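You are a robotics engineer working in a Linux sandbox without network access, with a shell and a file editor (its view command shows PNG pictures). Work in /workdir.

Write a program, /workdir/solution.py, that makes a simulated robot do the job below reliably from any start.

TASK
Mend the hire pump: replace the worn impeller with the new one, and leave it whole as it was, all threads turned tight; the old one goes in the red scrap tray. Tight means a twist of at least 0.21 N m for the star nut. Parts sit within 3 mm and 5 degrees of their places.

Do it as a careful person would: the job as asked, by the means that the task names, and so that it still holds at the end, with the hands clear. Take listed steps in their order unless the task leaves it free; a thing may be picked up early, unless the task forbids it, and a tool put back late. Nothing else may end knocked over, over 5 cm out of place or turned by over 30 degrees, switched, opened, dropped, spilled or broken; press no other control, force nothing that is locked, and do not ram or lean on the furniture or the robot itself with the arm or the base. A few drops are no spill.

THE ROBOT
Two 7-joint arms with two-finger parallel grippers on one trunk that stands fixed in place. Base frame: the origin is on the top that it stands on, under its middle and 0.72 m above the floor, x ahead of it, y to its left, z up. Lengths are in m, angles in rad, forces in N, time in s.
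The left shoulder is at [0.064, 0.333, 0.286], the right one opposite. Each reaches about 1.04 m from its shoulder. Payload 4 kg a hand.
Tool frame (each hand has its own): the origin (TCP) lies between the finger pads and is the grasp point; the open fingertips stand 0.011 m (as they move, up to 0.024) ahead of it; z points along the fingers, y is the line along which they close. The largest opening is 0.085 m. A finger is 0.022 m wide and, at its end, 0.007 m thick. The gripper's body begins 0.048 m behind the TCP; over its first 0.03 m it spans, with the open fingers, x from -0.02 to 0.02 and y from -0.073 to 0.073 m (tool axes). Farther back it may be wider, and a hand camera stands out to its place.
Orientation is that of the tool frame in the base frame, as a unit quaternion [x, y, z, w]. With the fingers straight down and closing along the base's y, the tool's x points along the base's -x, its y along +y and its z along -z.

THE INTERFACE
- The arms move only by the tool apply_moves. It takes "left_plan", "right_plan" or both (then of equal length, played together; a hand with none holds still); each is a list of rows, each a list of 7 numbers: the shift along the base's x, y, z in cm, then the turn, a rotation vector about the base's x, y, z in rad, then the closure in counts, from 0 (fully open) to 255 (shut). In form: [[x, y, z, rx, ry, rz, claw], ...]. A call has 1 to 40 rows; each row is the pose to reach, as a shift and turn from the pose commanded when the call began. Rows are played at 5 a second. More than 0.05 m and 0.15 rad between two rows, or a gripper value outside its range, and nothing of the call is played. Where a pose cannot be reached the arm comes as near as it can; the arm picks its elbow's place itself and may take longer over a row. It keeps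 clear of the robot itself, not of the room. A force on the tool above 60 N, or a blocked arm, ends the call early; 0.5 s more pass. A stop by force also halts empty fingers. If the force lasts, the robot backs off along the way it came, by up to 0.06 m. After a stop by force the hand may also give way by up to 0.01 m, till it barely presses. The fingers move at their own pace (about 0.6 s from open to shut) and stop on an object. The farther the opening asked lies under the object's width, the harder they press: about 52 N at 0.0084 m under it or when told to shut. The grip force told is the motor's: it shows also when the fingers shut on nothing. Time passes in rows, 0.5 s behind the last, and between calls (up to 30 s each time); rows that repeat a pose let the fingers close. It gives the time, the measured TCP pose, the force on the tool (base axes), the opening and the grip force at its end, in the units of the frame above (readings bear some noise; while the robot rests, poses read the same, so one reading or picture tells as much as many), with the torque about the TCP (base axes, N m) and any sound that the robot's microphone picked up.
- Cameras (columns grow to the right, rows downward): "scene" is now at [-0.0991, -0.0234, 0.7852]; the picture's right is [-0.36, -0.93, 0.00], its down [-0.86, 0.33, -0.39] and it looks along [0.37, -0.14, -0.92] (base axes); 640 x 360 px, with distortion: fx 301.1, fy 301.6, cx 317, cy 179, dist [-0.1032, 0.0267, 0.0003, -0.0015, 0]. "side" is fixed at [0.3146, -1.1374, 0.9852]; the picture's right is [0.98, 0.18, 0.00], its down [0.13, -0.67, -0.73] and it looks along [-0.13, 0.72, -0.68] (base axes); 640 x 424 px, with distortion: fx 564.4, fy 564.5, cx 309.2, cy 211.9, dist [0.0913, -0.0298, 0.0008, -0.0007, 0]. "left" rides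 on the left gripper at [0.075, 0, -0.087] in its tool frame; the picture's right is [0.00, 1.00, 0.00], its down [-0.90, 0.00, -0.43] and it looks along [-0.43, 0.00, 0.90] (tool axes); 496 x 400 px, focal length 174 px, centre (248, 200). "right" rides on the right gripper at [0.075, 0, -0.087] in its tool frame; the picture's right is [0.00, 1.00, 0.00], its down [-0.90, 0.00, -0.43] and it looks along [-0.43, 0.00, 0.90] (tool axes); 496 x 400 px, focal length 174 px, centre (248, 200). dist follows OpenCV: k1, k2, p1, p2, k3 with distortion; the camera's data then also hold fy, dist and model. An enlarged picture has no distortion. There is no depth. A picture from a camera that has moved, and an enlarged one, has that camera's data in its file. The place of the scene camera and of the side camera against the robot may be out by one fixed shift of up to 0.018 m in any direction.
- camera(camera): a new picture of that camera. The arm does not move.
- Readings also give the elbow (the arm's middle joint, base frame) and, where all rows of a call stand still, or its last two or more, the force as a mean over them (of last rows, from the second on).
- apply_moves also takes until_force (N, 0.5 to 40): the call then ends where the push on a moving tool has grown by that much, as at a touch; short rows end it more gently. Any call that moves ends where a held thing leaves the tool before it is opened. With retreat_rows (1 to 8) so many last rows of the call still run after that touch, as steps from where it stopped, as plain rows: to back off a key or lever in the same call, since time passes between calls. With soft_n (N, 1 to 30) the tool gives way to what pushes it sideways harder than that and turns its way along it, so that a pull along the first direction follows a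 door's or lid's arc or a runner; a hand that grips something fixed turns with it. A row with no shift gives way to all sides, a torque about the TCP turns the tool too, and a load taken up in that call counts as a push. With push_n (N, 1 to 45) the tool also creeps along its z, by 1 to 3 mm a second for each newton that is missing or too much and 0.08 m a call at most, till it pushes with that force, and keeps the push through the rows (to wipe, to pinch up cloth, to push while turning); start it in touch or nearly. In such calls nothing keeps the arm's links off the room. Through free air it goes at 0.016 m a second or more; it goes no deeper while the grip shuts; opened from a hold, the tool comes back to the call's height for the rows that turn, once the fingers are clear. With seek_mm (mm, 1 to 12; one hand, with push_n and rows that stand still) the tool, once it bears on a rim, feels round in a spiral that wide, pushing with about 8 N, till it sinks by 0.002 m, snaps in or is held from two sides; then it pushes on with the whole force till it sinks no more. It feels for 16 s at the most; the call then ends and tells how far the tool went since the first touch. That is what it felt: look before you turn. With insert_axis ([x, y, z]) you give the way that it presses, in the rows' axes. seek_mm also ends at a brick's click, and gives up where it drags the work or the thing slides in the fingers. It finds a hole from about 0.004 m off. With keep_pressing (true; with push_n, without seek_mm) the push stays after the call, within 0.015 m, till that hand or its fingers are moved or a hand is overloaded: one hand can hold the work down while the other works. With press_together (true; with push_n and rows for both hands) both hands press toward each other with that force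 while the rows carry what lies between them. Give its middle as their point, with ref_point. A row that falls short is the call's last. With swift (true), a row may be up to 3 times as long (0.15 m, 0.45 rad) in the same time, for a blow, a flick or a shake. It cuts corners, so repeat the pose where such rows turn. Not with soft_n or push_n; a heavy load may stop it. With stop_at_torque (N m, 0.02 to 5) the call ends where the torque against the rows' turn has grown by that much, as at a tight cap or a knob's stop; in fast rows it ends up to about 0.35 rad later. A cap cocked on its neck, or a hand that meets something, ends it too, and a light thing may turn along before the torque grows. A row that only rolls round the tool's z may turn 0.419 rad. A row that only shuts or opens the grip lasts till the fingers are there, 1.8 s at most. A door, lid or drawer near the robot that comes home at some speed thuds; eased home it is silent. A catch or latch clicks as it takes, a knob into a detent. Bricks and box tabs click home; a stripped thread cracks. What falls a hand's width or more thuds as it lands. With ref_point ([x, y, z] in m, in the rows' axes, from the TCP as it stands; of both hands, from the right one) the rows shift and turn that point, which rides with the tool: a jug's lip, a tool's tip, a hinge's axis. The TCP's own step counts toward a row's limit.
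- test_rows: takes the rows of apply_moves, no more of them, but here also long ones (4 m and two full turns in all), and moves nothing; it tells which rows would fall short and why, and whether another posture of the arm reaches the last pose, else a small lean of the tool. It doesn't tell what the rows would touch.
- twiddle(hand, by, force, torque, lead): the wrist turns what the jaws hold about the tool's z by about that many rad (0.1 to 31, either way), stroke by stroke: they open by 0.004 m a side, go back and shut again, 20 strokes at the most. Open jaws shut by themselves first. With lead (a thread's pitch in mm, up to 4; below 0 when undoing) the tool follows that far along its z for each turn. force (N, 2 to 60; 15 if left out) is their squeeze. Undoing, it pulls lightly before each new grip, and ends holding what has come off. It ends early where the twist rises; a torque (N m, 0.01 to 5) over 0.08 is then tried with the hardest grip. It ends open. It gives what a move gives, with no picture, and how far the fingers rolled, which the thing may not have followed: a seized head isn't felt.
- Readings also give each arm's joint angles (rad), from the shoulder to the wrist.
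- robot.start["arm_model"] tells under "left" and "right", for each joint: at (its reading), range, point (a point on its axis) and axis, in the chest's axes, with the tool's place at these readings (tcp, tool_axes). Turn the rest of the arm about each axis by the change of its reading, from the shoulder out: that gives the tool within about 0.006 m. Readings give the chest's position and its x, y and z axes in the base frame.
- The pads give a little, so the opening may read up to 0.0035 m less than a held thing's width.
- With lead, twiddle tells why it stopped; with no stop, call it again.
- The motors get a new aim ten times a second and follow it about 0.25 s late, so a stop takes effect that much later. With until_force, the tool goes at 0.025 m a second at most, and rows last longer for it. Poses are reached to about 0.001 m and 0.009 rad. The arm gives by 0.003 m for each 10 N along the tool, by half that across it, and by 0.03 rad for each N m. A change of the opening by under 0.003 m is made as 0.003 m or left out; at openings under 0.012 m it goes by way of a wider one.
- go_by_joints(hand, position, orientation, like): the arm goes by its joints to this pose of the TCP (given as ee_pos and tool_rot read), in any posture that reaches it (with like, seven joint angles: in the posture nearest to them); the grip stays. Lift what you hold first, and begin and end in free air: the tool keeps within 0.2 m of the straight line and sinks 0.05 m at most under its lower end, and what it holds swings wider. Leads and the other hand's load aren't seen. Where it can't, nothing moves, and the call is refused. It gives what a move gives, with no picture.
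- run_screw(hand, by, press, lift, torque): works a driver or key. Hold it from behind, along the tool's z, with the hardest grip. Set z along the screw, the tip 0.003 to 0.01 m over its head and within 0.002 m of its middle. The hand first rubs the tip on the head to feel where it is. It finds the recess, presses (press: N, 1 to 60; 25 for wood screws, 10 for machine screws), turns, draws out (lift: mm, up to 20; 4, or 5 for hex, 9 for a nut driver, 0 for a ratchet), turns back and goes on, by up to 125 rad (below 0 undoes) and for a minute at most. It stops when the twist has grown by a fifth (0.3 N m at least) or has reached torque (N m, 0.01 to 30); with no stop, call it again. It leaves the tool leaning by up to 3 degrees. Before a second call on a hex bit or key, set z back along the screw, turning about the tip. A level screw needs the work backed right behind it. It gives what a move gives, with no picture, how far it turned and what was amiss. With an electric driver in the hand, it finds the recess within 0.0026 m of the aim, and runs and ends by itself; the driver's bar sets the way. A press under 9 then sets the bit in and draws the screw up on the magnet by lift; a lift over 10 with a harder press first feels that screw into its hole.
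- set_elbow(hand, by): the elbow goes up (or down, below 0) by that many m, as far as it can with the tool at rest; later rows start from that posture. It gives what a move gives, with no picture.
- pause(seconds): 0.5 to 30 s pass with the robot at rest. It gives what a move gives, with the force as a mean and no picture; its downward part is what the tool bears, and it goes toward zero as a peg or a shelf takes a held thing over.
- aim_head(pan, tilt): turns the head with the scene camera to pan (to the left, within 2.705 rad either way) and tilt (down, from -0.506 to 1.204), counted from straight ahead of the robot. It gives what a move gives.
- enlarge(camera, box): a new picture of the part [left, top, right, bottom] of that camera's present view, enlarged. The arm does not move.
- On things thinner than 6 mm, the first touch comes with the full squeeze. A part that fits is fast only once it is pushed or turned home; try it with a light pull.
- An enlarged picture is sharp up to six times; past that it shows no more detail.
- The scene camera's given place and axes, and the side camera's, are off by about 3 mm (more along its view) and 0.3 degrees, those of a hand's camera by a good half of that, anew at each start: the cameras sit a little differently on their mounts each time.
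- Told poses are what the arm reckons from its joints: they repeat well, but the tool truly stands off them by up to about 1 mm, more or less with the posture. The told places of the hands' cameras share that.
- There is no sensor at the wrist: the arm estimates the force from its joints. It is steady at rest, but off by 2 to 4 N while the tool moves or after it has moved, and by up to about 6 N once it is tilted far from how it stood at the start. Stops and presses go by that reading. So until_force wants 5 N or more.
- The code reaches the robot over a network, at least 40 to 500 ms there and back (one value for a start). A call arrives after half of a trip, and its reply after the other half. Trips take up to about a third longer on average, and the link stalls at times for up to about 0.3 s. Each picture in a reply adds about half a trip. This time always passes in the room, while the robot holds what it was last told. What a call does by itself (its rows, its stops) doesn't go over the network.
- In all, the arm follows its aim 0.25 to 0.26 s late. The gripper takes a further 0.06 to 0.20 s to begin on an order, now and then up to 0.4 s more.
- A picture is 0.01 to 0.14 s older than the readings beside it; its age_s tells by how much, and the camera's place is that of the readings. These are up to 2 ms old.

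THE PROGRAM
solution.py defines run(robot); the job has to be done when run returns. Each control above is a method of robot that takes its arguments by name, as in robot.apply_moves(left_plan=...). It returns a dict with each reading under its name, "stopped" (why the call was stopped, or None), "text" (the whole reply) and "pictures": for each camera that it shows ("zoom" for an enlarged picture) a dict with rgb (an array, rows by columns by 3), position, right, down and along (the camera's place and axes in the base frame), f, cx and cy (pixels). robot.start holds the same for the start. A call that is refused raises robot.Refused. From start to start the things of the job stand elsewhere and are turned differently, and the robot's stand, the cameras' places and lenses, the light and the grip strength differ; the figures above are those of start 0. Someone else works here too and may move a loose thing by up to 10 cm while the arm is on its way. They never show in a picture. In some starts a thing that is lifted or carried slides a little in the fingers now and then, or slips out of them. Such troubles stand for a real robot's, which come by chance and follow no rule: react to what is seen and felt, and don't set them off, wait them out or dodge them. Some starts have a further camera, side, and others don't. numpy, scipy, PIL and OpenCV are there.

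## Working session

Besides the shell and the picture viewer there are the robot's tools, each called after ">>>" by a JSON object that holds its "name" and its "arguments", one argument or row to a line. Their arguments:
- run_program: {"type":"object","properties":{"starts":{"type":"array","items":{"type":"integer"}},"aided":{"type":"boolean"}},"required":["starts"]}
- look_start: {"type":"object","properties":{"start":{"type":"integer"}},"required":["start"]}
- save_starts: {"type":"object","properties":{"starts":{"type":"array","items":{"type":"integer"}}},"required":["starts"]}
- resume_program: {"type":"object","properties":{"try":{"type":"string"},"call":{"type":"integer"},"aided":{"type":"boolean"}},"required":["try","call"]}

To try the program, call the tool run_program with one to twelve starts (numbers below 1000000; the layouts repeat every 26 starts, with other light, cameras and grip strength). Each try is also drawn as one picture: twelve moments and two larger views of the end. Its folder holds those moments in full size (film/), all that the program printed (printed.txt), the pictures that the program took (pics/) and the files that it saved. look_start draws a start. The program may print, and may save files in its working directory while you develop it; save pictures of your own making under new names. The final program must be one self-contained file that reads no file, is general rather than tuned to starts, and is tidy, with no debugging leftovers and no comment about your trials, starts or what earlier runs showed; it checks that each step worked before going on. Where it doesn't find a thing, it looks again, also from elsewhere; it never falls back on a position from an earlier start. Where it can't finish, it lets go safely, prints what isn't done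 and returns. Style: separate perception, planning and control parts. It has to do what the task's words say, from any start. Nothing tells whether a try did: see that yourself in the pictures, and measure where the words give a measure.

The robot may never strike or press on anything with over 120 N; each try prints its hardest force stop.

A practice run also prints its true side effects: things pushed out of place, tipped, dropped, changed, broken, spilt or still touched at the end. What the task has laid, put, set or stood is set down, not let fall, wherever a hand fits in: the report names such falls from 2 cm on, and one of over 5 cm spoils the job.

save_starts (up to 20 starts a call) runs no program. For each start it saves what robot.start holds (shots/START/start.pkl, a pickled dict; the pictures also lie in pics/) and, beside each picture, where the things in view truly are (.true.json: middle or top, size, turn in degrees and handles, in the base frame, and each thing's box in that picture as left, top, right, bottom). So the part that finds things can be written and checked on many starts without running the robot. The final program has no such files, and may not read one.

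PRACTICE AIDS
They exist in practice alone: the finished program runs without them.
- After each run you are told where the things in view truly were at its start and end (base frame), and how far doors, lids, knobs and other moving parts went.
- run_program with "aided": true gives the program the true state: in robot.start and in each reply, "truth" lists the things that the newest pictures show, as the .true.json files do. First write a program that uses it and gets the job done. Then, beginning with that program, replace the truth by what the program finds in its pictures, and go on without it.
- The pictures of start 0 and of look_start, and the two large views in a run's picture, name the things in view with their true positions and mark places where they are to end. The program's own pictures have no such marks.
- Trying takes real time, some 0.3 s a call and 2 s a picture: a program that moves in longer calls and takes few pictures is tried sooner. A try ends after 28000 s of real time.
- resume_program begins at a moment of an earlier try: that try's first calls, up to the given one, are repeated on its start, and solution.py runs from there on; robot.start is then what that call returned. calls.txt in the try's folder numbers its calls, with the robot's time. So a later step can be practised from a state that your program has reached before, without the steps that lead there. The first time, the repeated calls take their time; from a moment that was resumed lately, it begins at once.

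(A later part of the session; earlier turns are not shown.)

View /workdir/pics/m.png

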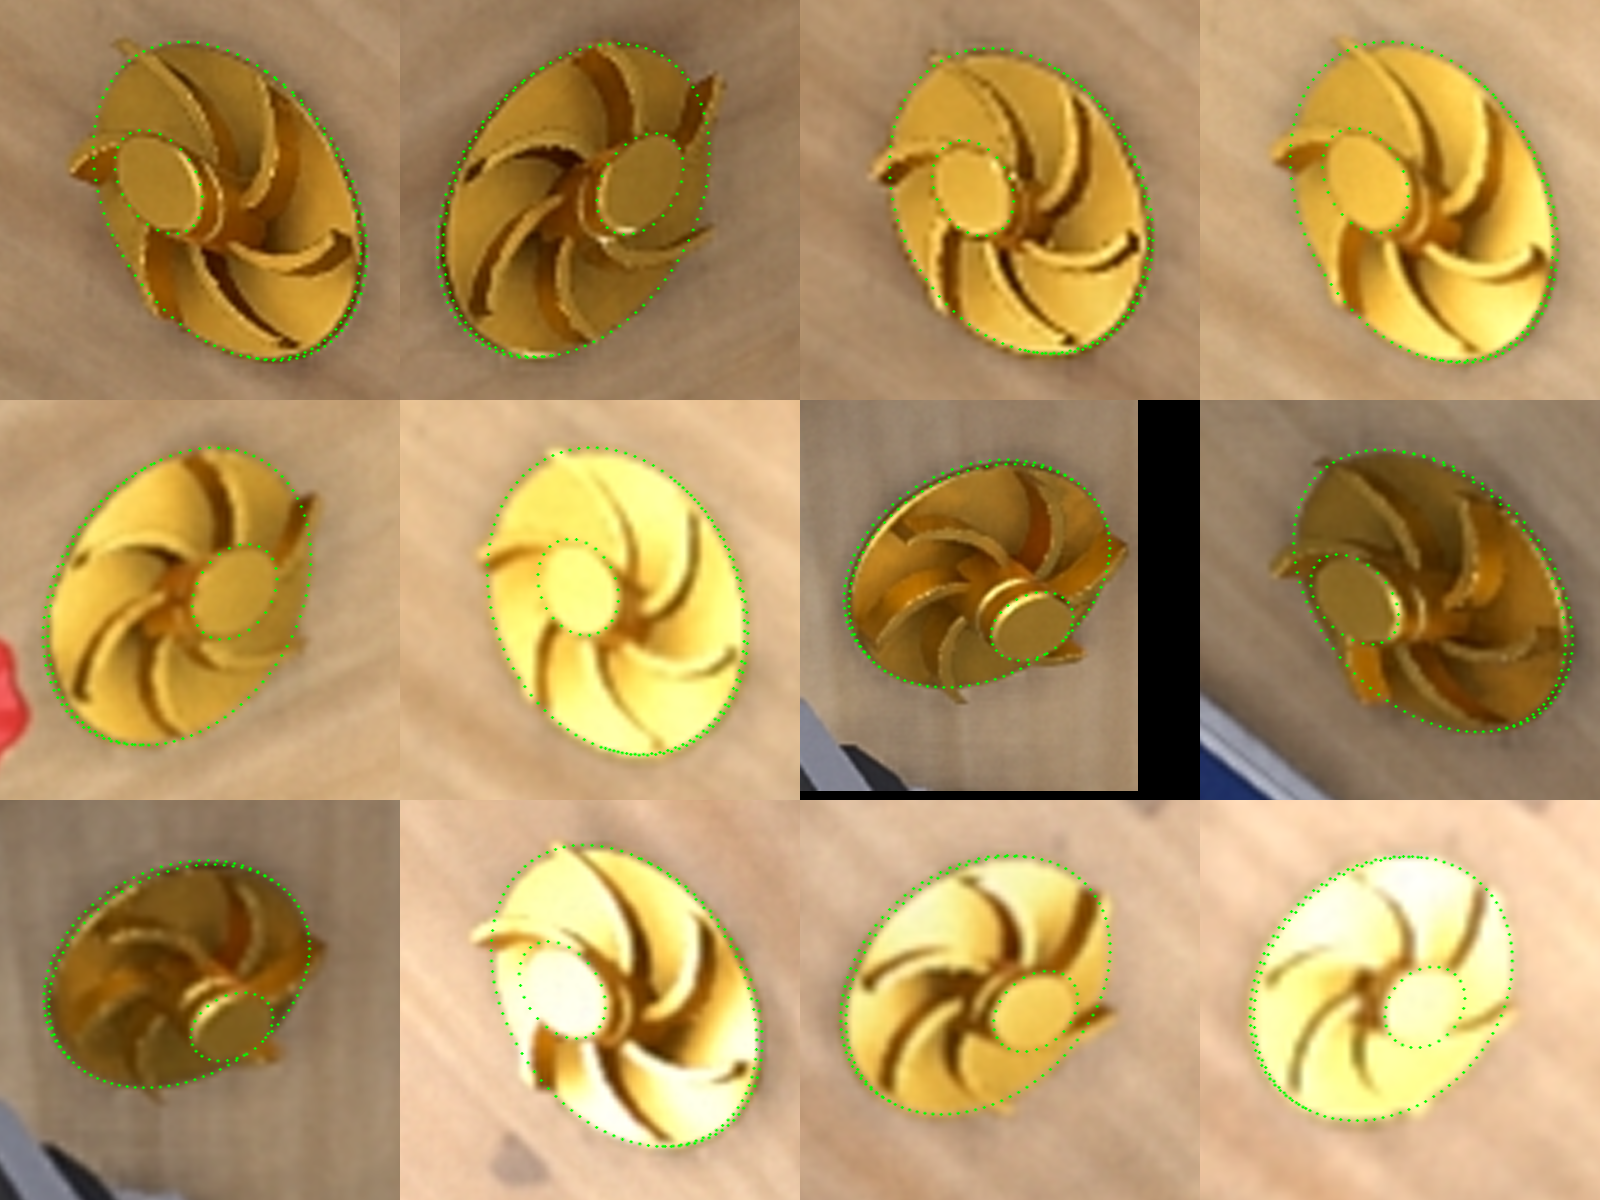

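```bash
cd /workdir && ls && cat src/a_geometry.py
```

```text
__pycache__
build.py
core.py
dbg.py
devlib.py
mont.py
pics
runs
shots
solution.py
src
start0
t1.py
t2.py
t3.py
t4.py
t5.py
t6.py
t7.py
t8.py
tools_dump.py
topview.py
"""Replace the worn impeller of the hire pump and put the pump together again.

Parts: geometry, perception, planning, control, and the job itself.
Lengths are in m, angles in rad, forces in N; poses are in the robot's base frame.
"""
from dataclasses import dataclass, replace
from functools import cached_property
from itertools import islice, product

import cv2
import numpy as np
from scipy import ndimage
from scipy.spatial.transform import Rotation

# ================================================================== geometry

UP = np.array([0.0, 0.0, 1.0])
FINGERS_DOWN = np.diag([-1.0, 1.0, -1.0])


def wrap(angle, period=2 * np.pi):
    return (angle + period / 2) % period - period / 2


def turn(vector):
    return Rotation.from_rotvec(vector).as_matrix()


def turn_vector(matrix):
    return Rotation.from_matrix(matrix).as_rotvec()


def unit(vectors):
    return vectors / np.maximum(np.linalg.norm(vectors, axis=-1, keepdims=True), 1e-12)


class Pose:
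    """A rigid placement: position p and rotation matrix R."""

    def __init__(self, p=(0.0, 0.0, 0.0), R=np.eye(3)):
        self.p = np.array(p, float)
        self.R = np.array(R, float)

    @classmethod
    def level(cls, x, y, z, yaw=0.0):
        return cls((x, y, z), turn(yaw * UP))

    def __matmul__(self, other):
        return Pose(self.apply(other.p), self.R @ other.R)

    def inverse(self):
        return Pose(-self.R.T @ self.p, self.R.T)

    def apply(self, points):
        return np.asarray(points) @ self.R.T + self.p

    def nudged(self, change):
        """Shifted by change[:3] and turned about its own origin by change[3:]."""
        return Pose(self.p + change[:3], turn(change[3:]) @ self.R)

    def raised(self, by):
        return Pose(self.p + by * UP, self.R)

    def turned_about(self, point, angle):
        """Turned about the vertical line through a point."""
        spin = turn(angle * UP)
        return Pose(point + spin @ (self.p - point), spin @ self.R)

    def levelled(self, z):
        return Pose.level(self.p[0], self.p[1], z, self.yaw)

    @property
    def yaw(self):
        return np.arctan2(self.R[1, 0] - self.R[0, 1], self.R[0, 0] + self.R[1, 1])

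    @property
    def tilt(self):
        return np.arccos(np.clip(self.R[2, 2], -1, 1))


def apart(a, b):
    """Horizontal distance between two poses."""
    return np.linalg.norm(a.p[:2] - b.p[:2])


@dataclass(frozen=True)
class Solid:
    """An upright cylinder in a part's frame, with an optional bore or six lobes."""
    radius: float
    foot: float
    top: float
    x: float = 0.0
    bore: float = 0.0
    lobe: float = 0.0
    rims: str = "both"

    def rim_points(self):
        """Points on the rims, their tangents, and the same points just off the surface."""
        heights = {"both": ((self.top, 1), (self.foot, -1)), "top": ((self.top, 1),), "none": ()}
        for radius, side in ((self.radius, 1), (self.bore, -1)):
            for z, face in heights[self.rims] if radius else ():
                count = 90 if self.lobe else int(np.clip(radius / 0.0005, 20, 110))
                angle = np.linspace(0, 2 * np.pi, count, endpoint=False)
                outward = np.stack([np.cos(angle), np.sin(angle), 0 * angle], -1)
                points = outward * (radius + self.lobe * np.cos(6 * angle))[:, None] + (self.x, 0, z)
                tangents = unit(np.roll(points, -1, 0) - np.roll(points, 1, 0))
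                yield points, tangents, points + 0.0002 * (side * outward + face * UP)

    def covers(self, points):
        """Whether points lie within the solid's plan."""
        x, y = points[..., 0] - self.x, points[..., 1]
        radial = np.hypot(x, y)
        return (radial >= self.bore) & (radial < self.radius + (self.lobe and self.lobe * np.cos(6 * np.arctan2(y, x))))

    def touches(self, points):
        return self.covers(points) & (points[:, 2] > self.foot - 0.0005) & (points[:, 2] < self.top + 0.0005)

    def blocks(self, points, rays):
        """Whether the solid lies on each stretch from a point along its ray."""
        rise = np.where(np.abs(rays[:, 2]) < 1e-9, 1e-9, rays[:, 2])
        near, far = np.sort(np.clip((np.array([[self.foot], [self.top]]) - points[:, 2]) / rise, 0, 1), 0)
        nearest = -((points - (self.x, 0, 0)) * rays)[:, :2].sum(1) / np.maximum((rays[:, :2] ** 2).sum(1), 1e-12)
        stations = np.vstack([np.linspace(near, far, 7 if self.lobe else 3), np.clip(nearest, near, far)])
        return (far > near) & self.covers(points + stations[..., None] * rays).any(0)


class Shape:
    """A part as a union of solids, with the rims that show as edges in a picture.

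    With a colour, given as weights of red, green and blue, only its outline in that colour counts.
    """

    def __init__(self, *solids, colour=None):
        self.solids, self.colour = solids, colour
        rims = []
        for solid in solids:
            for points, tangents, probes in solid.rim_points():
                bare = sum(other.touches(probes) * (other is not solid) for other in solids) == 0
                rims.append((points[bare], tangents[bare], probes[bare]))
        self.points, self.tangents, self.probes = (np.concatenate(column) for column in zip(*rims))
        self.radius = max(abs(solid.x) + solid.radius + solid.lobe for solid in solids)
        self.height = max(solid.top for solid in solids)

    def visible_from(self, eye):
        ways = (1,) if self.colour is None else (1, -1)
        return ~np.any([solid.blocks(self.probes, way * (eye - self.probes)) for solid in self.solids for way in ways], 0)


def lifted(solids, by, **changes):
    return [replace(solid, foot=solid.foot + by, top=solid.top + by, **changes) for solid in solids]


# The pump's parts. Each frame has its origin under the part's middle and its x axis through the ears.
STUD_X, STUD_TOP, SHAFT_TOP, HOUSING_TOP = 0.078, 0.158, 0.138, 0.134
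FLANGE_RADIUS = 0.0678


def flange(foot, top, bore=0.0, ear=0.014, hole=0.0035, rims="both"):
    ears = [Solid(ear, foot, top, x, bore=hole, rims=rims) for x in (-STUD_X, STUD_X)]
    return [Solid(FLANGE_RADIUS, foot, top, bore=bore, rims=rims)] + ears


STUDS = [Solid(0.003, HOUSING_TOP, STUD_TOP, x, rims="top") for x in (-STUD_X, STUD_X)]
HOUSING = Shape(*flange(0.11, HOUSING_TOP, bore=0.05, ear=0.013, hole=0.0, rims="top"), *STUDS)
BASKET = [Solid(0.035, 0.004, 0.030, rims="top"), Solid(0.018, 0.030, 0.048, rims="top")]
STRAINER_SHAPE = Shape(*flange(0, 0.004), *BASKET)
PUMP_LID = Shape(*lifted([Solid(FLANGE_RADIUS, 0, 0.004), *BASKET], 0.139))
WEAR_PLATE_SHAPE = Shape(*flange(0, 0.005, bore=0.017), Solid(0.024, 0.005, 0.023, bore=0.017, rims="top"))
IMPELLER_SHAPE = Shape(Solid(0.045, 0, 0.004), Solid(0.013, 0.004, 0.036, rims="top"))
NUT_SHAPE = Shape(Solid(0.008, 0, 0.012), Solid(0.0145, 0.0118, 0.0233, lobe=0.0011), colour=(0.7, -0.7, 0.0))


@dataclass(frozen=True)
class Block:
    """An upright obstacle: a rectangle with these half-sides, grown by a radius, up to a height."""
    pose: Pose
    half: tuple
    radius: float
    top: float

    def gap(self, points):
        """Horizontal distance of points from it."""
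        local = (points[..., :2] - self.pose.p[:2]) @ turn(self.pose.yaw * UP)[:2, :2]
        return np.linalg.norm(np.maximum(np.abs(local) - self.half, 0), axis=-1) - self.radius

    def distance(self, points):
        aside, above = self.gap(points), points[..., 2] - self.top
        return np.hypot(np.maximum(aside, 0), np.maximum(above, 0)) + np.minimum(np.maximum(aside, above), 0)


@dataclass(frozen=True)
class Kind:
    """What is known of one sort of part."""
    name: str
    shape: Shape
    colour: str
    disc: tuple         # radius and height of its widest round face
    period: float       # the turn after which it looks the same, 0 if any
    grip_height: float  # of the TCP over its foot
    grip_width: float
    seat: float         # height of its foot in the pump
    entry: float        # height of its foot where it first meets its stud or shaft

    def blocks(self, pose):
        top = pose.p[2] + self.shape.height
        ears = [Block(pose, (STUD_X, 0), 0.014, pose.p[2] + 0.005)] if self.period == np.pi else []
        return [Block(pose, (0, 0), self.disc[0], top)] + ears


NUT = Kind("star nut", NUT_SHAPE, "red", (0.0155, 0.021), np.pi / 3, 0.029, 0.030, 0.143, STUD_TOP)
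STRAINER = Kind("strainer", STRAINER_SHAPE, "black", (FLANGE_RADIUS, 0.004), np.pi, 0.058, 0.036, 0.139, STUD_TOP)
WEAR_PLATE = Kind("wear plate", WEAR_PLATE_SHAPE, "grey", (FLANGE_RADIUS, 0.005), np.pi, 0.031, 0.048, 0.134, STUD_TOP)
NEW_IMPELLER = Kind("new impeller", IMPELLER_SHAPE, "brass", (0.045, 0.004), 0.0, 0.046, 0.026, 0.114, SHAFT_TOP)
WORN_IMPELLER = replace(NEW_IMPELLER, name="worn impeller", colour="rust")
TRAY_HALF, TRAY_FLOOR, TRAY_RIM = (0.085, 0.07), 0.004, 0.03


def pump_blocks(pump):
    """The pump's foot, foot tabs, body, studs and outlet (on either side)."""
    return [Block(pump, (0.1, 0.085), 0, 0.015), Block(pump, (0.125, 0.012), 0, 0.02), Block(pump, (0, 0), 0.07, 0.134),
            Block(pump, (STUD_X, 0), 0.016, STUD_TOP), Block(pump, (0, 0.115), 0.02, 0.14)]
```

```bash
cd /workdir && cat src/b_perception.py
```

```text
# ================================================================ perception

def hand_boxes(opening):
    """The gripper as boxes (low corner, high corner) in its tool frame."""
    half = opening / 2
    fingers = [((-0.013, half - 0.001, -0.03), (0.013, half + 0.014, 0.026)),
               ((-0.021, half - 0.003, -0.09), (0.021, 0.08, -0.012))]
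    mirrored = [((low[0], -high[1], low[2]), (high[0], -low[1], high[2])) for low, high in fingers]
    return np.array(fingers + mirrored + [((-0.04, -0.05, -0.09), (0.04, 0.05, -0.05))])


class View:
    """A picture with its camera; for a hand's camera also the tool's pose and opening."""

    def __init__(self, picture, tool=None, opening=0.0, correction=np.zeros(6)):
        self.rgb = np.asarray(picture["rgb"])
        self.told = camera_pose(picture)
        self.focal = np.array([picture["f"], picture.get("fy", picture["f"])])
        self.centre = np.array([picture["cx"], picture["cy"]])
        self.distortion = picture.get("dist")
        self.tool, self.opening = tool, opening
        self.correct(correction)
        self.tone = cv2.GaussianBlur(np.sqrt(self.rgb.astype(np.float32) / 255), (0, 0), 0.7)

    def correct(self, correction):
        self.correction, self.camera = correction, self.told @ Pose().nudged(correction)

    def project(self, points):
        local = (np.asarray(points) - self.camera.p) @ self.camera.R
        flat = np.clip(local[..., :2] / np.maximum(local[..., 2:], 1e-3), -5, 5)
        if self.distortion is not None:
            k1, k2, p1, p2, k3 = self.distortion
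            x, y = flat[..., 0], flat[..., 1]
            r2 = x * x + y * y
            scale = 1 + r2 * (k1 + r2 * (k2 + r2 * k3))
            bent = np.stack([x * scale + 2 * p1 * x * y + p2 * (r2 + 2 * x * x),
                             y * scale + p1 * (r2 + 2 * y * y) + 2 * p2 * x * y], -1)
            flat = np.where(r2[..., None] < 3, bent, 5)
        return np.where(local[..., 2:] > 1e-3, flat * self.focal + self.centre - PIXEL_ORIGIN, -1e3)

    def pixel_size(self, point):
        return max((point - self.camera.p) @ self.camera.R[:, 2], 0.02) / self.focal[0]

    def shows(self, points):
        """Whether points fall inside the picture and clear of the camera's own gripper."""
        pixels = self.project(points)
        seen = np.all((pixels > 2) & (pixels < np.array(self.rgb.shape[1::-1]) - 3), -1)
        if self.tool is not None:
            to_tool = self.tool.inverse()
            eye = to_tool.apply(self.camera.p)
            ray = to_tool.apply(points) - eye
            ray = np.where(np.abs(ray) < 1e-9, 1e-9, ray)
            for low, high in hand_boxes(self.opening):
                a, b = (low - eye) / ray, (high - eye) / ray
                seen &= np.minimum(a, b).max(-1) >= np.minimum(np.maximum(a, b).min(-1), 1)
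        return seen

    @staticmethod
    def sample(image, pixels, border=cv2.BORDER_REPLICATE):
        pixels = pixels.astype(np.float32)
        return cv2.remap(image, pixels[..., 0], pixels[..., 1], cv2.INTER_LINEAR, borderMode=border)

    @cached_property
    def hues(self):
        """Log ratios of red to green and of green to blue, and brightness, with the cast seen on wood taken out."""
        red, green, blue = np.log(cv2.GaussianBlur(self.tone, (0, 0), 0.7) + 1e-3).transpose(2, 0, 1)
        hues, cast = np.stack([red - green, green - blue], -1), np.zeros(2)
        for width in (0.07, 0.04):
            wood = (np.abs(hues - WOOD_HUE - cast).max(-1) < width) & (green > np.log(0.6))
            if wood.mean() > 0.03:
                cast = np.clip(np.median(hues[wood], 0) - WOOD_HUE, -0.055, 0.055)
        return np.dstack([hues - cast, self.tone.max(-1)])

    def mask(self, colour):
        low, high = np.transpose(COLOURS[colour])
        return np.all((self.hues > low) & (self.hues < high), -1).astype(np.float32)

    def share(self, colour, points, of_seen=False):
        """The share of the points, or of those in view, that show a colour."""
        seen = self.shows(points)
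        hues, (low, high) = self.sample(self.hues, self.project(points)[None])[0], np.transpose(COLOURS[colour])
        return np.sum(seen & np.all((hues > low) & (hues < high), -1)) / (max(seen.sum(), 8) if of_seen else len(points))


PIXEL_ORIGIN = 0.5
WOOD_HUE = np.array([0.096, 0.129])
COLOURS = {  # ranges of View.hues
    "wood": ((0.06, 0.145), (0.075, 0.23), (0.55, 1.1)),
    "floor": ((0.0, 0.16), (0.23, 3.0), (0.55, 1.1)),
    "red": ((0.24, 3.0), (-0.2, 0.17), (0.45, 1.1)),
    "blue": ((-3.0, -0.03), (-3.0, -0.12), (0.3, 1.1)),
    "brass": ((0.02, 0.45), (0.24, 3.0), (0.3, 1.1)),
    "rust": ((0.04, 0.32), (-0.03, 0.24), (0.3, 0.78)),
    "black": ((-0.09, 0.07), (-0.16, 0.05), (0.0, 0.66)),
    "grey": ((-0.08, 0.055), (-0.15, 0.05), (0.52, 1.1)),
}


def camera_pose(picture):
    axes = np.column_stack([picture["right"], picture["down"], picture["along"]])
    return Pose(picture["position"], turn(turn_vector(axes)))


class EdgeProfiles:
    """The edges found across a shape's visible rims in one view."""
    SAMPLES = 41

    def __init__(self, shape, pose, view, reach):
        self.view = view
        keep = shape.visible_from(pose.inverse().apply(view.camera.p)) & view.shows(pose.apply(shape.points))
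        self.local = shape.points[keep]
        self.count = len(self.local)
        if not self.count:
            return
        points = pose.apply(self.local)
        self.pixels = view.project(points)
        along = unit(view.project(points + 1e-4 * shape.tangents[keep] @ pose.R.T) - self.pixels)
        self.across = along[:, ::-1] * (1, -1)
        self.scale = view.pixel_size(pose.p + shape.height / 2 * pose.R[:, 2])
        self.span = max(reach / self.scale, 3.0)
        self.offsets = np.linspace(-self.span, self.span, max(self.SAMPLES, 2 * int(self.span * 1.5) + 1))
        line = self.pixels[:, None] + self.offsets[:, None] * self.across[:, None]
        step = sum(view.sample(view.tone, line + 0.7 * self.across[:, None] + side * along[:, None])
                   - view.sample(view.tone, line - 0.7 * self.across[:, None] + side * along[:, None])
                   for side in (-1.0, 0.0, 1.0))
        step = np.linalg.norm(step, axis=-1) if shape.colour is None else np.abs(step @ shape.colour)
        slope = ndimage.gaussian_filter1d(step / 3, 1.0, axis=1)
        crest = np.zeros(slope.shape, bool)
        crest[:, 1:-1] = (slope[:, 1:-1] >= slope[:, :-2]) & (slope[:, 1:-1] > slope[:, 2:])
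        self.edges = crest * slope ** 2 / (slope ** 2 + EDGE_CONTRAST ** 2)

    def moved(self, pose):
        """How far, in pixels, each point has gone across its rim at another pose."""
        return ((self.view.project(pose.apply(self.local)) - self.pixels) * self.across).sum(-1)

    def score(self, shifts, blur):
        """Agreement with the edges for each row of shifts."""
        pitch = self.offsets[1] - self.offsets[0]
        sigma = max(blur / self.scale, 0.6) / pitch
        soft = np.minimum(ndimage.gaussian_filter1d(self.edges, sigma, axis=1, mode="constant") * sigma * 2.5, 1)
        index = np.clip(np.rint((shifts + self.span) / pitch).astype(int), 0, len(self.offsets) - 1)
        return soft[np.arange(self.count), index].sum(-1)

    def nearest(self, blur):
        """Offset and weight of the likeliest edge of each point."""
        weights = self.edges * np.exp(-0.5 * (self.offsets / max(blur / self.scale, 0.8)) ** 2)
        return self.offsets[weights.argmax(1)], weights.max(1)


EDGE_CONTRAST = 0.025
SEARCH_CLOUD = np.random.default_rng(0).uniform(-1, 1, (1200, 6))


def pose_slopes(profiles, pose):
    return np.stack([profiles.moved(pose.nudged(1e-5 * axis)) for axis in np.eye(6)], -1) / 1e-5


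def search(shape, views, pose, spread, trials=1200):
    """The pose in a box of half-widths `spread` that agrees best with the edges, and that agreement."""
    reach = max(spread[:3].max(), shape.radius * spread[3:].max())
    found = [profiles for profiles in (EdgeProfiles(shape, pose, view, 1.6 * reach) for view in views) if profiles.count]
    if not found:
        return pose, 0.0
    slopes = [pose_slopes(profiles, pose) for profiles in found]
    best = np.zeros(6)
    for size in (1.0, 0.4):
        changes = np.vstack([best, best + size * spread * SEARCH_CLOUD[:trials]])
        scores = sum(profiles.score(changes @ slope.T, max(size * reach / 6, 0.0003))
                     for profiles, slope in zip(found, slopes))
        best = changes[scores.argmax()]
    return pose.nudged(best), scores.max() / sum(profiles.count for profiles in found)


def align(shape, views, pose, spread):
    while max(spread[:3].max(), shape.radius * spread[3:].max()) > 0.0007:
        pose, spread = search(shape, views, pose, spread)[0], 0.45 * spread
    return pose


def refine(shape, views, pose, prior, spread, mount_spread=np.zeros(6)):
    """Least-squares fit to the nearest edges. Returns the pose, the camera correction and the support.

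    `spread` is how far the pose may be from `prior`; with `mount_spread` the views' common
    camera correction is solved for too. The support is the share of rim points that lie on an edge.
    """
    spread, correction, support = np.concatenate([spread, mount_spread]), views[0].correction, 0.0
    free = spread > 0
    for blur in (0.001, 0.0007, 0.0005, 0.0004, 0.0003, 0.0003):
        rows, targets, shares = [], [], []
        for view in views:
            profiles = EdgeProfiles(shape, pose, view, 3 * blur)
            if profiles.count < 12:
                continue
            offsets, weights = profiles.nearest(blur)
            slopes = pose_slopes(profiles, pose)
            lever = turn_cross(pose.p - view.camera.p)
            to_pose = -np.block([[view.told.R, -lever @ view.told.R], [np.zeros((3, 3)), view.told.R]])
            gain = np.sqrt(weights * 60 / max(profiles.count, 60)) / max(0.0002 / profiles.scale, 0.35)
            rows.append(gain[:, None] * np.hstack([slopes, slopes @ to_pose])[:, free])
            targets.append(gain * offsets)
            shares.append(weights.mean())
        if not rows:
            return pose, correction, 0.0
        drift = np.concatenate([pose.p - prior.p, turn_vector(pose.R @ prior.R.T), correction])
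        rows.append(np.diag(1 / spread[free]))
        targets.append(-drift[free] / spread[free])
        change = np.zeros(12)
        change[free] = np.linalg.lstsq(np.vstack(rows), np.concatenate(targets), rcond=None)[0]
        pose, correction, support = pose.nudged(change[:6]), correction + change[6:], np.mean(shares)
        if free[6:].any():
            for view in views:
                view.correct(correction)
    return pose, correction, support


def turn_cross(vector):
    return np.cross(np.eye(3), vector)


def fit(shape, views, guess, shift, spin=0.0, tip=0.0):
    """The pose near a guess at which the shape's rims lie on the views' edges, and its support.

    It may be up to `shift` (x, y, z) away, spun about its axis by up to `spin` and tipped by up to `tip`.
    """
    spread = np.array([*shift, tip, tip, spin])
    pose = align(shape, views, guess, spread * (1, 1, 1, 1, 1, 0))
    if spin:
        step = min(0.005 / shape.radius, 0.13)
        near = np.minimum(spread, (0.003, 0.003, 0.003, 0, 0, 0.7 * step))
        angles = np.linspace(-spin, spin, 2 * int(spin / step) + 3)
        pose, _ = max((search(shape, views, pose @ Pose.level(0, 0, 0, angle), near, 400) for angle in angles),
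                      key=lambda result: result[1])
        pose = align(shape, views, pose, np.minimum(spread, [0.0015] * 3 + [0.0015 / shape.radius] * 3))
    pose, _, support = refine(shape, views, pose, guess, spread)
    return pose, support


class TopView:
    """A view redrawn as if seen from above, true to scale for what lies at height z."""

    def __init__(self, view, centre, half, z, cell):
        steps = np.arange(-half, half + cell / 2, cell)
        self.points = np.stack(np.meshgrid(centre[0] + steps, centre[1] + steps, [z], indexing="ij"), -1)[:, :, 0]
        self.view, self.cell = view, cell
        self.pixels = view.project(self.points)
        self.seen = view.shows(self.points)

    def mask(self, colour):
        return self.view.sample(self.view.mask(colour), self.pixels) * self.seen

    def grid(self, radius):
        size = int(radius / self.cell) + 3
        return np.mgrid[-size:size + 1, -size:size + 1] * self.cell

    @staticmethod
    def mean_under(image, kernel):
        return cv2.filter2D(image.astype(np.float32), -1, kernel / np.abs(kernel).sum(), borderType=cv2.BORDER_CONSTANT)

    def share(self, colour, outer, inner=0.0):
        """For each cell, the share of a disc or ring round it that has the colour."""
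        radial = np.hypot(*self.grid(outer))
        return self.mean_under(self.mask(colour), 1.0 * ((radial <= outer) & (radial >= inner)))

    def ring_score(self, radius):
        """For each cell, how much of a circle round it runs along edges."""
        dx, dy = np.gradient(cv2.GaussianBlur(self.view.sample(self.view.tone, self.pixels), (0, 0), 0.8), axis=(0, 1))
        gain = self.seen / ((dx * dx + dy * dy).sum(-1) + (0.6 * EDGE_CONTRAST) ** 2)
        x, y = self.grid(radius)
        ring, angle = np.exp(-0.5 * ((np.hypot(x, y) - radius) / self.cell) ** 2), 2 * np.arctan2(y, x)
        return 2 / np.pi * (self.mean_under(gain * (dx * dx - dy * dy).sum(-1), ring * np.cos(angle))
                            + self.mean_under(gain * (2 * dx * dy).sum(-1), ring * np.sin(angle)))

    def peaks(self, score, least, count):
        """The places of the best local maxima of a score, best first."""
        crest = (score == ndimage.maximum_filter(score, int(0.025 / self.cell))) & (score > least)
        return self.points[crest][np.argsort(-score[crest])[:count]]


def circle(radius, z, count=24, x=0.0):
    angle = np.linspace(0, 2 * np.pi, count, endpoint=False)
    return np.stack([x + radius * np.cos(angle), radius * np.sin(angle), np.full(count, z)], -1)


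def find_pump(view):
    """The pump's rough pose in a far view: a black disc between two red nuts, on a blue foot."""
    top = TopView(view, (0.2, 0.0), 0.8, 0.145, 0.003)
    best, best_score = None, 0.1
    for x, y, _ in top.peaks(top.share("black", 0.06) * (0.2 + top.ring_score(FLANGE_RADIUS)), 0.15, 12):
        poses = [Pose.level(x, y, 0, yaw) for yaw in np.arange(0, np.pi, 0.04)]
        red = [min(view.share("red", pose.apply(np.vstack([circle(r, 0.16, 10, side) for r in (0.005, 0.012)])))
                   for side in (-STUD_X, STUD_X)) for pose in poses]
        red = ndimage.gaussian_filter1d(red, 1.5, mode="wrap")
        pose = poses[red.argmax()]
        score = red.max() * min(1.0, 4 * view.share("blue", pose.apply(circle(0.08, 0.008, 48))))
        if score > best_score:
            best, best_score = pose, score
    return best


def find_tray(views, near, reach):
    """The tray's pose: the place where a red rectangle of its size stands on bare wood."""
    best, best_score = None, 0.45
    for view in views:
        top = TopView(view, near, reach + 0.12, TRAY_RIM - 0.005, 0.004)
        red, wood = top.mask("red"), top.mask("wood")
        x, y = top.grid(0.14)
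        for yaw in np.arange(0, np.pi, np.pi / 24):
            beyond = np.maximum(np.abs(x * np.cos(yaw) + y * np.sin(yaw)) - TRAY_HALF[0],
                                np.abs(y * np.cos(yaw) - x * np.sin(yaw)) - TRAY_HALF[1])
            score = (top.mean_under(red - 3 * wood, 1.0 * (beyond < 0))
                     - top.mean_under(red, 1.0 * ((beyond > 0) & (beyond < 0.02))))
            if score.max() > best_score:
                best_score = score.max()
                best = Pose.level(*top.points.reshape(-1, 3)[score.argmax()][:2], 0, yaw)
    return best


def measure(kind, views, guess, shift, spin=0.0, tip=0.0):
    """A part's pose near a guess, or None where the views do not show it there."""
    pose, support = fit(kind.shape, views, guess, shift, min(spin, kind.period / 2), tip)
    radius, height = kind.disc
    face = pose.apply(np.vstack([circle(share * radius, height) for share in (0.55, 0.8)]))
    coloured = max(view.share(kind.colour, face, of_seen=True) for view in views)
    return pose if support > 0.38 and coloured > 0.45 else None


def locate(kind, view, near, reach, z=0.0):
    """The poses of the parts of a kind that stand upright at height z, within reach of a place."""
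    radius, height = kind.disc
    cell = np.clip(view.pixel_size(near), reach / 200, radius / 5)
    top = TopView(view, near, reach + 1.6 * radius, z + height, cell)
    score = top.share(kind.colour, 0.85 * radius) * (0.3 + top.ring_score(radius))
    score *= 1 - top.share(kind.colour, 1.9 * radius, 1.5 * radius)
    found = [measure(kind, [view], Pose.level(x, y, z), (2 * cell + 0.002, 2 * cell + 0.002, 0), np.pi)
             for x, y, _ in top.peaks(score, 0.15, 4)]
    return [pose for pose in found if pose is not None]


class Bench:
    """Where the bench top is bare, and which space over it may be taken by things unknown."""
    CELL, LOW, HIGH = 0.01, np.array([-0.6, -0.9, 0.0]), np.array([0.9, 0.9, 0.28])

    def __init__(self, views, known, pump):
        axes = [np.arange(low, high + 1e-6, self.CELL) for low, high in zip(self.LOW, self.HIGH)]
        points = np.stack(np.meshgrid(*axes, indexing="ij"), -1)
        self.points = points[:, :, 0]
        bare, hollow = np.zeros(points.shape[:2], bool), np.zeros(points.shape[:3], bool)
        for view in views:
            pixels = view.project(points)
            wood = cv2.morphologyEx(view.mask("wood"), cv2.MORPH_OPEN, np.ones((3, 3)))
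            background = cv2.erode(cv2.morphologyEx(wood + view.mask("floor"), cv2.MORPH_CLOSE, np.ones((2, 2))), np.ones((5, 5)))
            bare |= view.sample(wood, pixels[:, :, 0], cv2.BORDER_CONSTANT) > 0.5
            hollow |= view.sample(background, pixels.reshape(len(pixels), -1, 2), cv2.BORDER_CONSTANT).reshape(hollow.shape) > 0.5
        explained = np.min([block.gap(self.points) for block in known], 0) < 0.02
        self.bare = self.top_round(pump, bare | explained)
        self.room = (ndimage.distance_transform_edt(self.bare) - 0.5) * self.CELL
        self.taken = self.grow(hollow, explained)
        self.clearance = (ndimage.distance_transform_edt(~self.taken) - 0.5) * self.CELL

    def top_round(self, pump, bare):
        """The connected bare area round the pump, with knots and stains filled in."""
        holes, _ = ndimage.label(~bare)
        bare = bare | (np.bincount(holes.ravel()) <= 9)[holes]
        areas, _ = ndimage.label(ndimage.binary_opening(bare, iterations=2))
        return areas == areas[tuple(np.rint((pump.p - self.LOW)[:2] / self.CELL).astype(int))]

    def grow(self, hollow, explained):
        """Space that no view looked through and that rises, upright or leaning, from a covered patch of the top."""
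        inside = np.zeros(self.bare.shape, np.uint8)
        cv2.fillConvexPoly(inside, cv2.convexHull(np.argwhere(self.bare)[:, ::-1].astype(np.int32)), 1)
        covered = ndimage.binary_erosion(inside, iterations=2) & ~explained & ~(self.bare & hollow[:, :, 0])
        taken = np.zeros(hollow.shape, bool)
        layer = ndimage.binary_opening(covered, np.ones((2, 2))) & ~ndimage.binary_erosion(self.bare, iterations=2)
        for level in range(hollow.shape[2]):
            taken[:, :, level] = layer = layer & ~hollow[:, :, level]
            if level % 3:
                layer = ndimage.binary_dilation(layer, np.ones((3, 3)) if level % 3 == 1 else None)
        return taken

    def lookup(self, grid, points):
        index = np.moveaxis((points - self.LOW)[..., :grid.ndim], -1, 0) / self.CELL
        return ndimage.map_coordinates(grid, index, order=1, mode="nearest")

    def room_at(self, points):
        """How far the top is bare round each point."""
        return self.lookup(self.room, points)

    def distance(self, points):
        """How far each point is from space that may be taken."""
        return np.hypot(np.maximum(self.lookup(self.clearance, points), 0), np.maximum(points[..., 2] - self.HIGH[2], 0))


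MOUNT_SPREAD = np.array([0.0015, 0.0015, 0.002, 0.0008, 0.0008, 0.0008])


def calibrate(views, rough):
    """From close views all round the whole pump: its pose, its nuts' poses and the camera's correction.

    Returns None if the views do not bear the pump out.
    """
    places = [fit(PUMP_LID, [view], rough, (0.025, 0.025, 0.005))[0].p for view in views]
    system = [np.hstack([np.eye(3)[:, :2], -view.told.R]) for view in views] + [0.2 * np.eye(5)[2:]]
    solution = np.linalg.lstsq(np.vstack(system), np.concatenate(places + [np.zeros(3)]), rcond=None)[0]
    for view in views:
        view.correct(np.array([*solution[2:], 0, 0, 0]))
    pump = Pose.level(solution[0], solution[1], 0, rough.yaw)
    pump, correction, support = refine(PUMP_LID, views, pump, pump, (0.01, 0.01, 0, 0, 0, 0), MOUNT_SPREAD)
    nuts, supports = zip(*(fit(NUT_SHAPE, views, pump @ Pose((x, 0, 0.143)), (0.008, 0.008, 0), np.pi / 6)
                           for x in (-STUD_X, STUD_X)))
    span = nuts[1].p - nuts[0].p
    if min(support, *supports) < 0.3 or abs(np.linalg.norm(span) - 2 * STUD_X) > 0.002:
        return None
    return Pose.level(*pump.p, np.arctan2(span[1], span[0])), list(nuts), correction
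```

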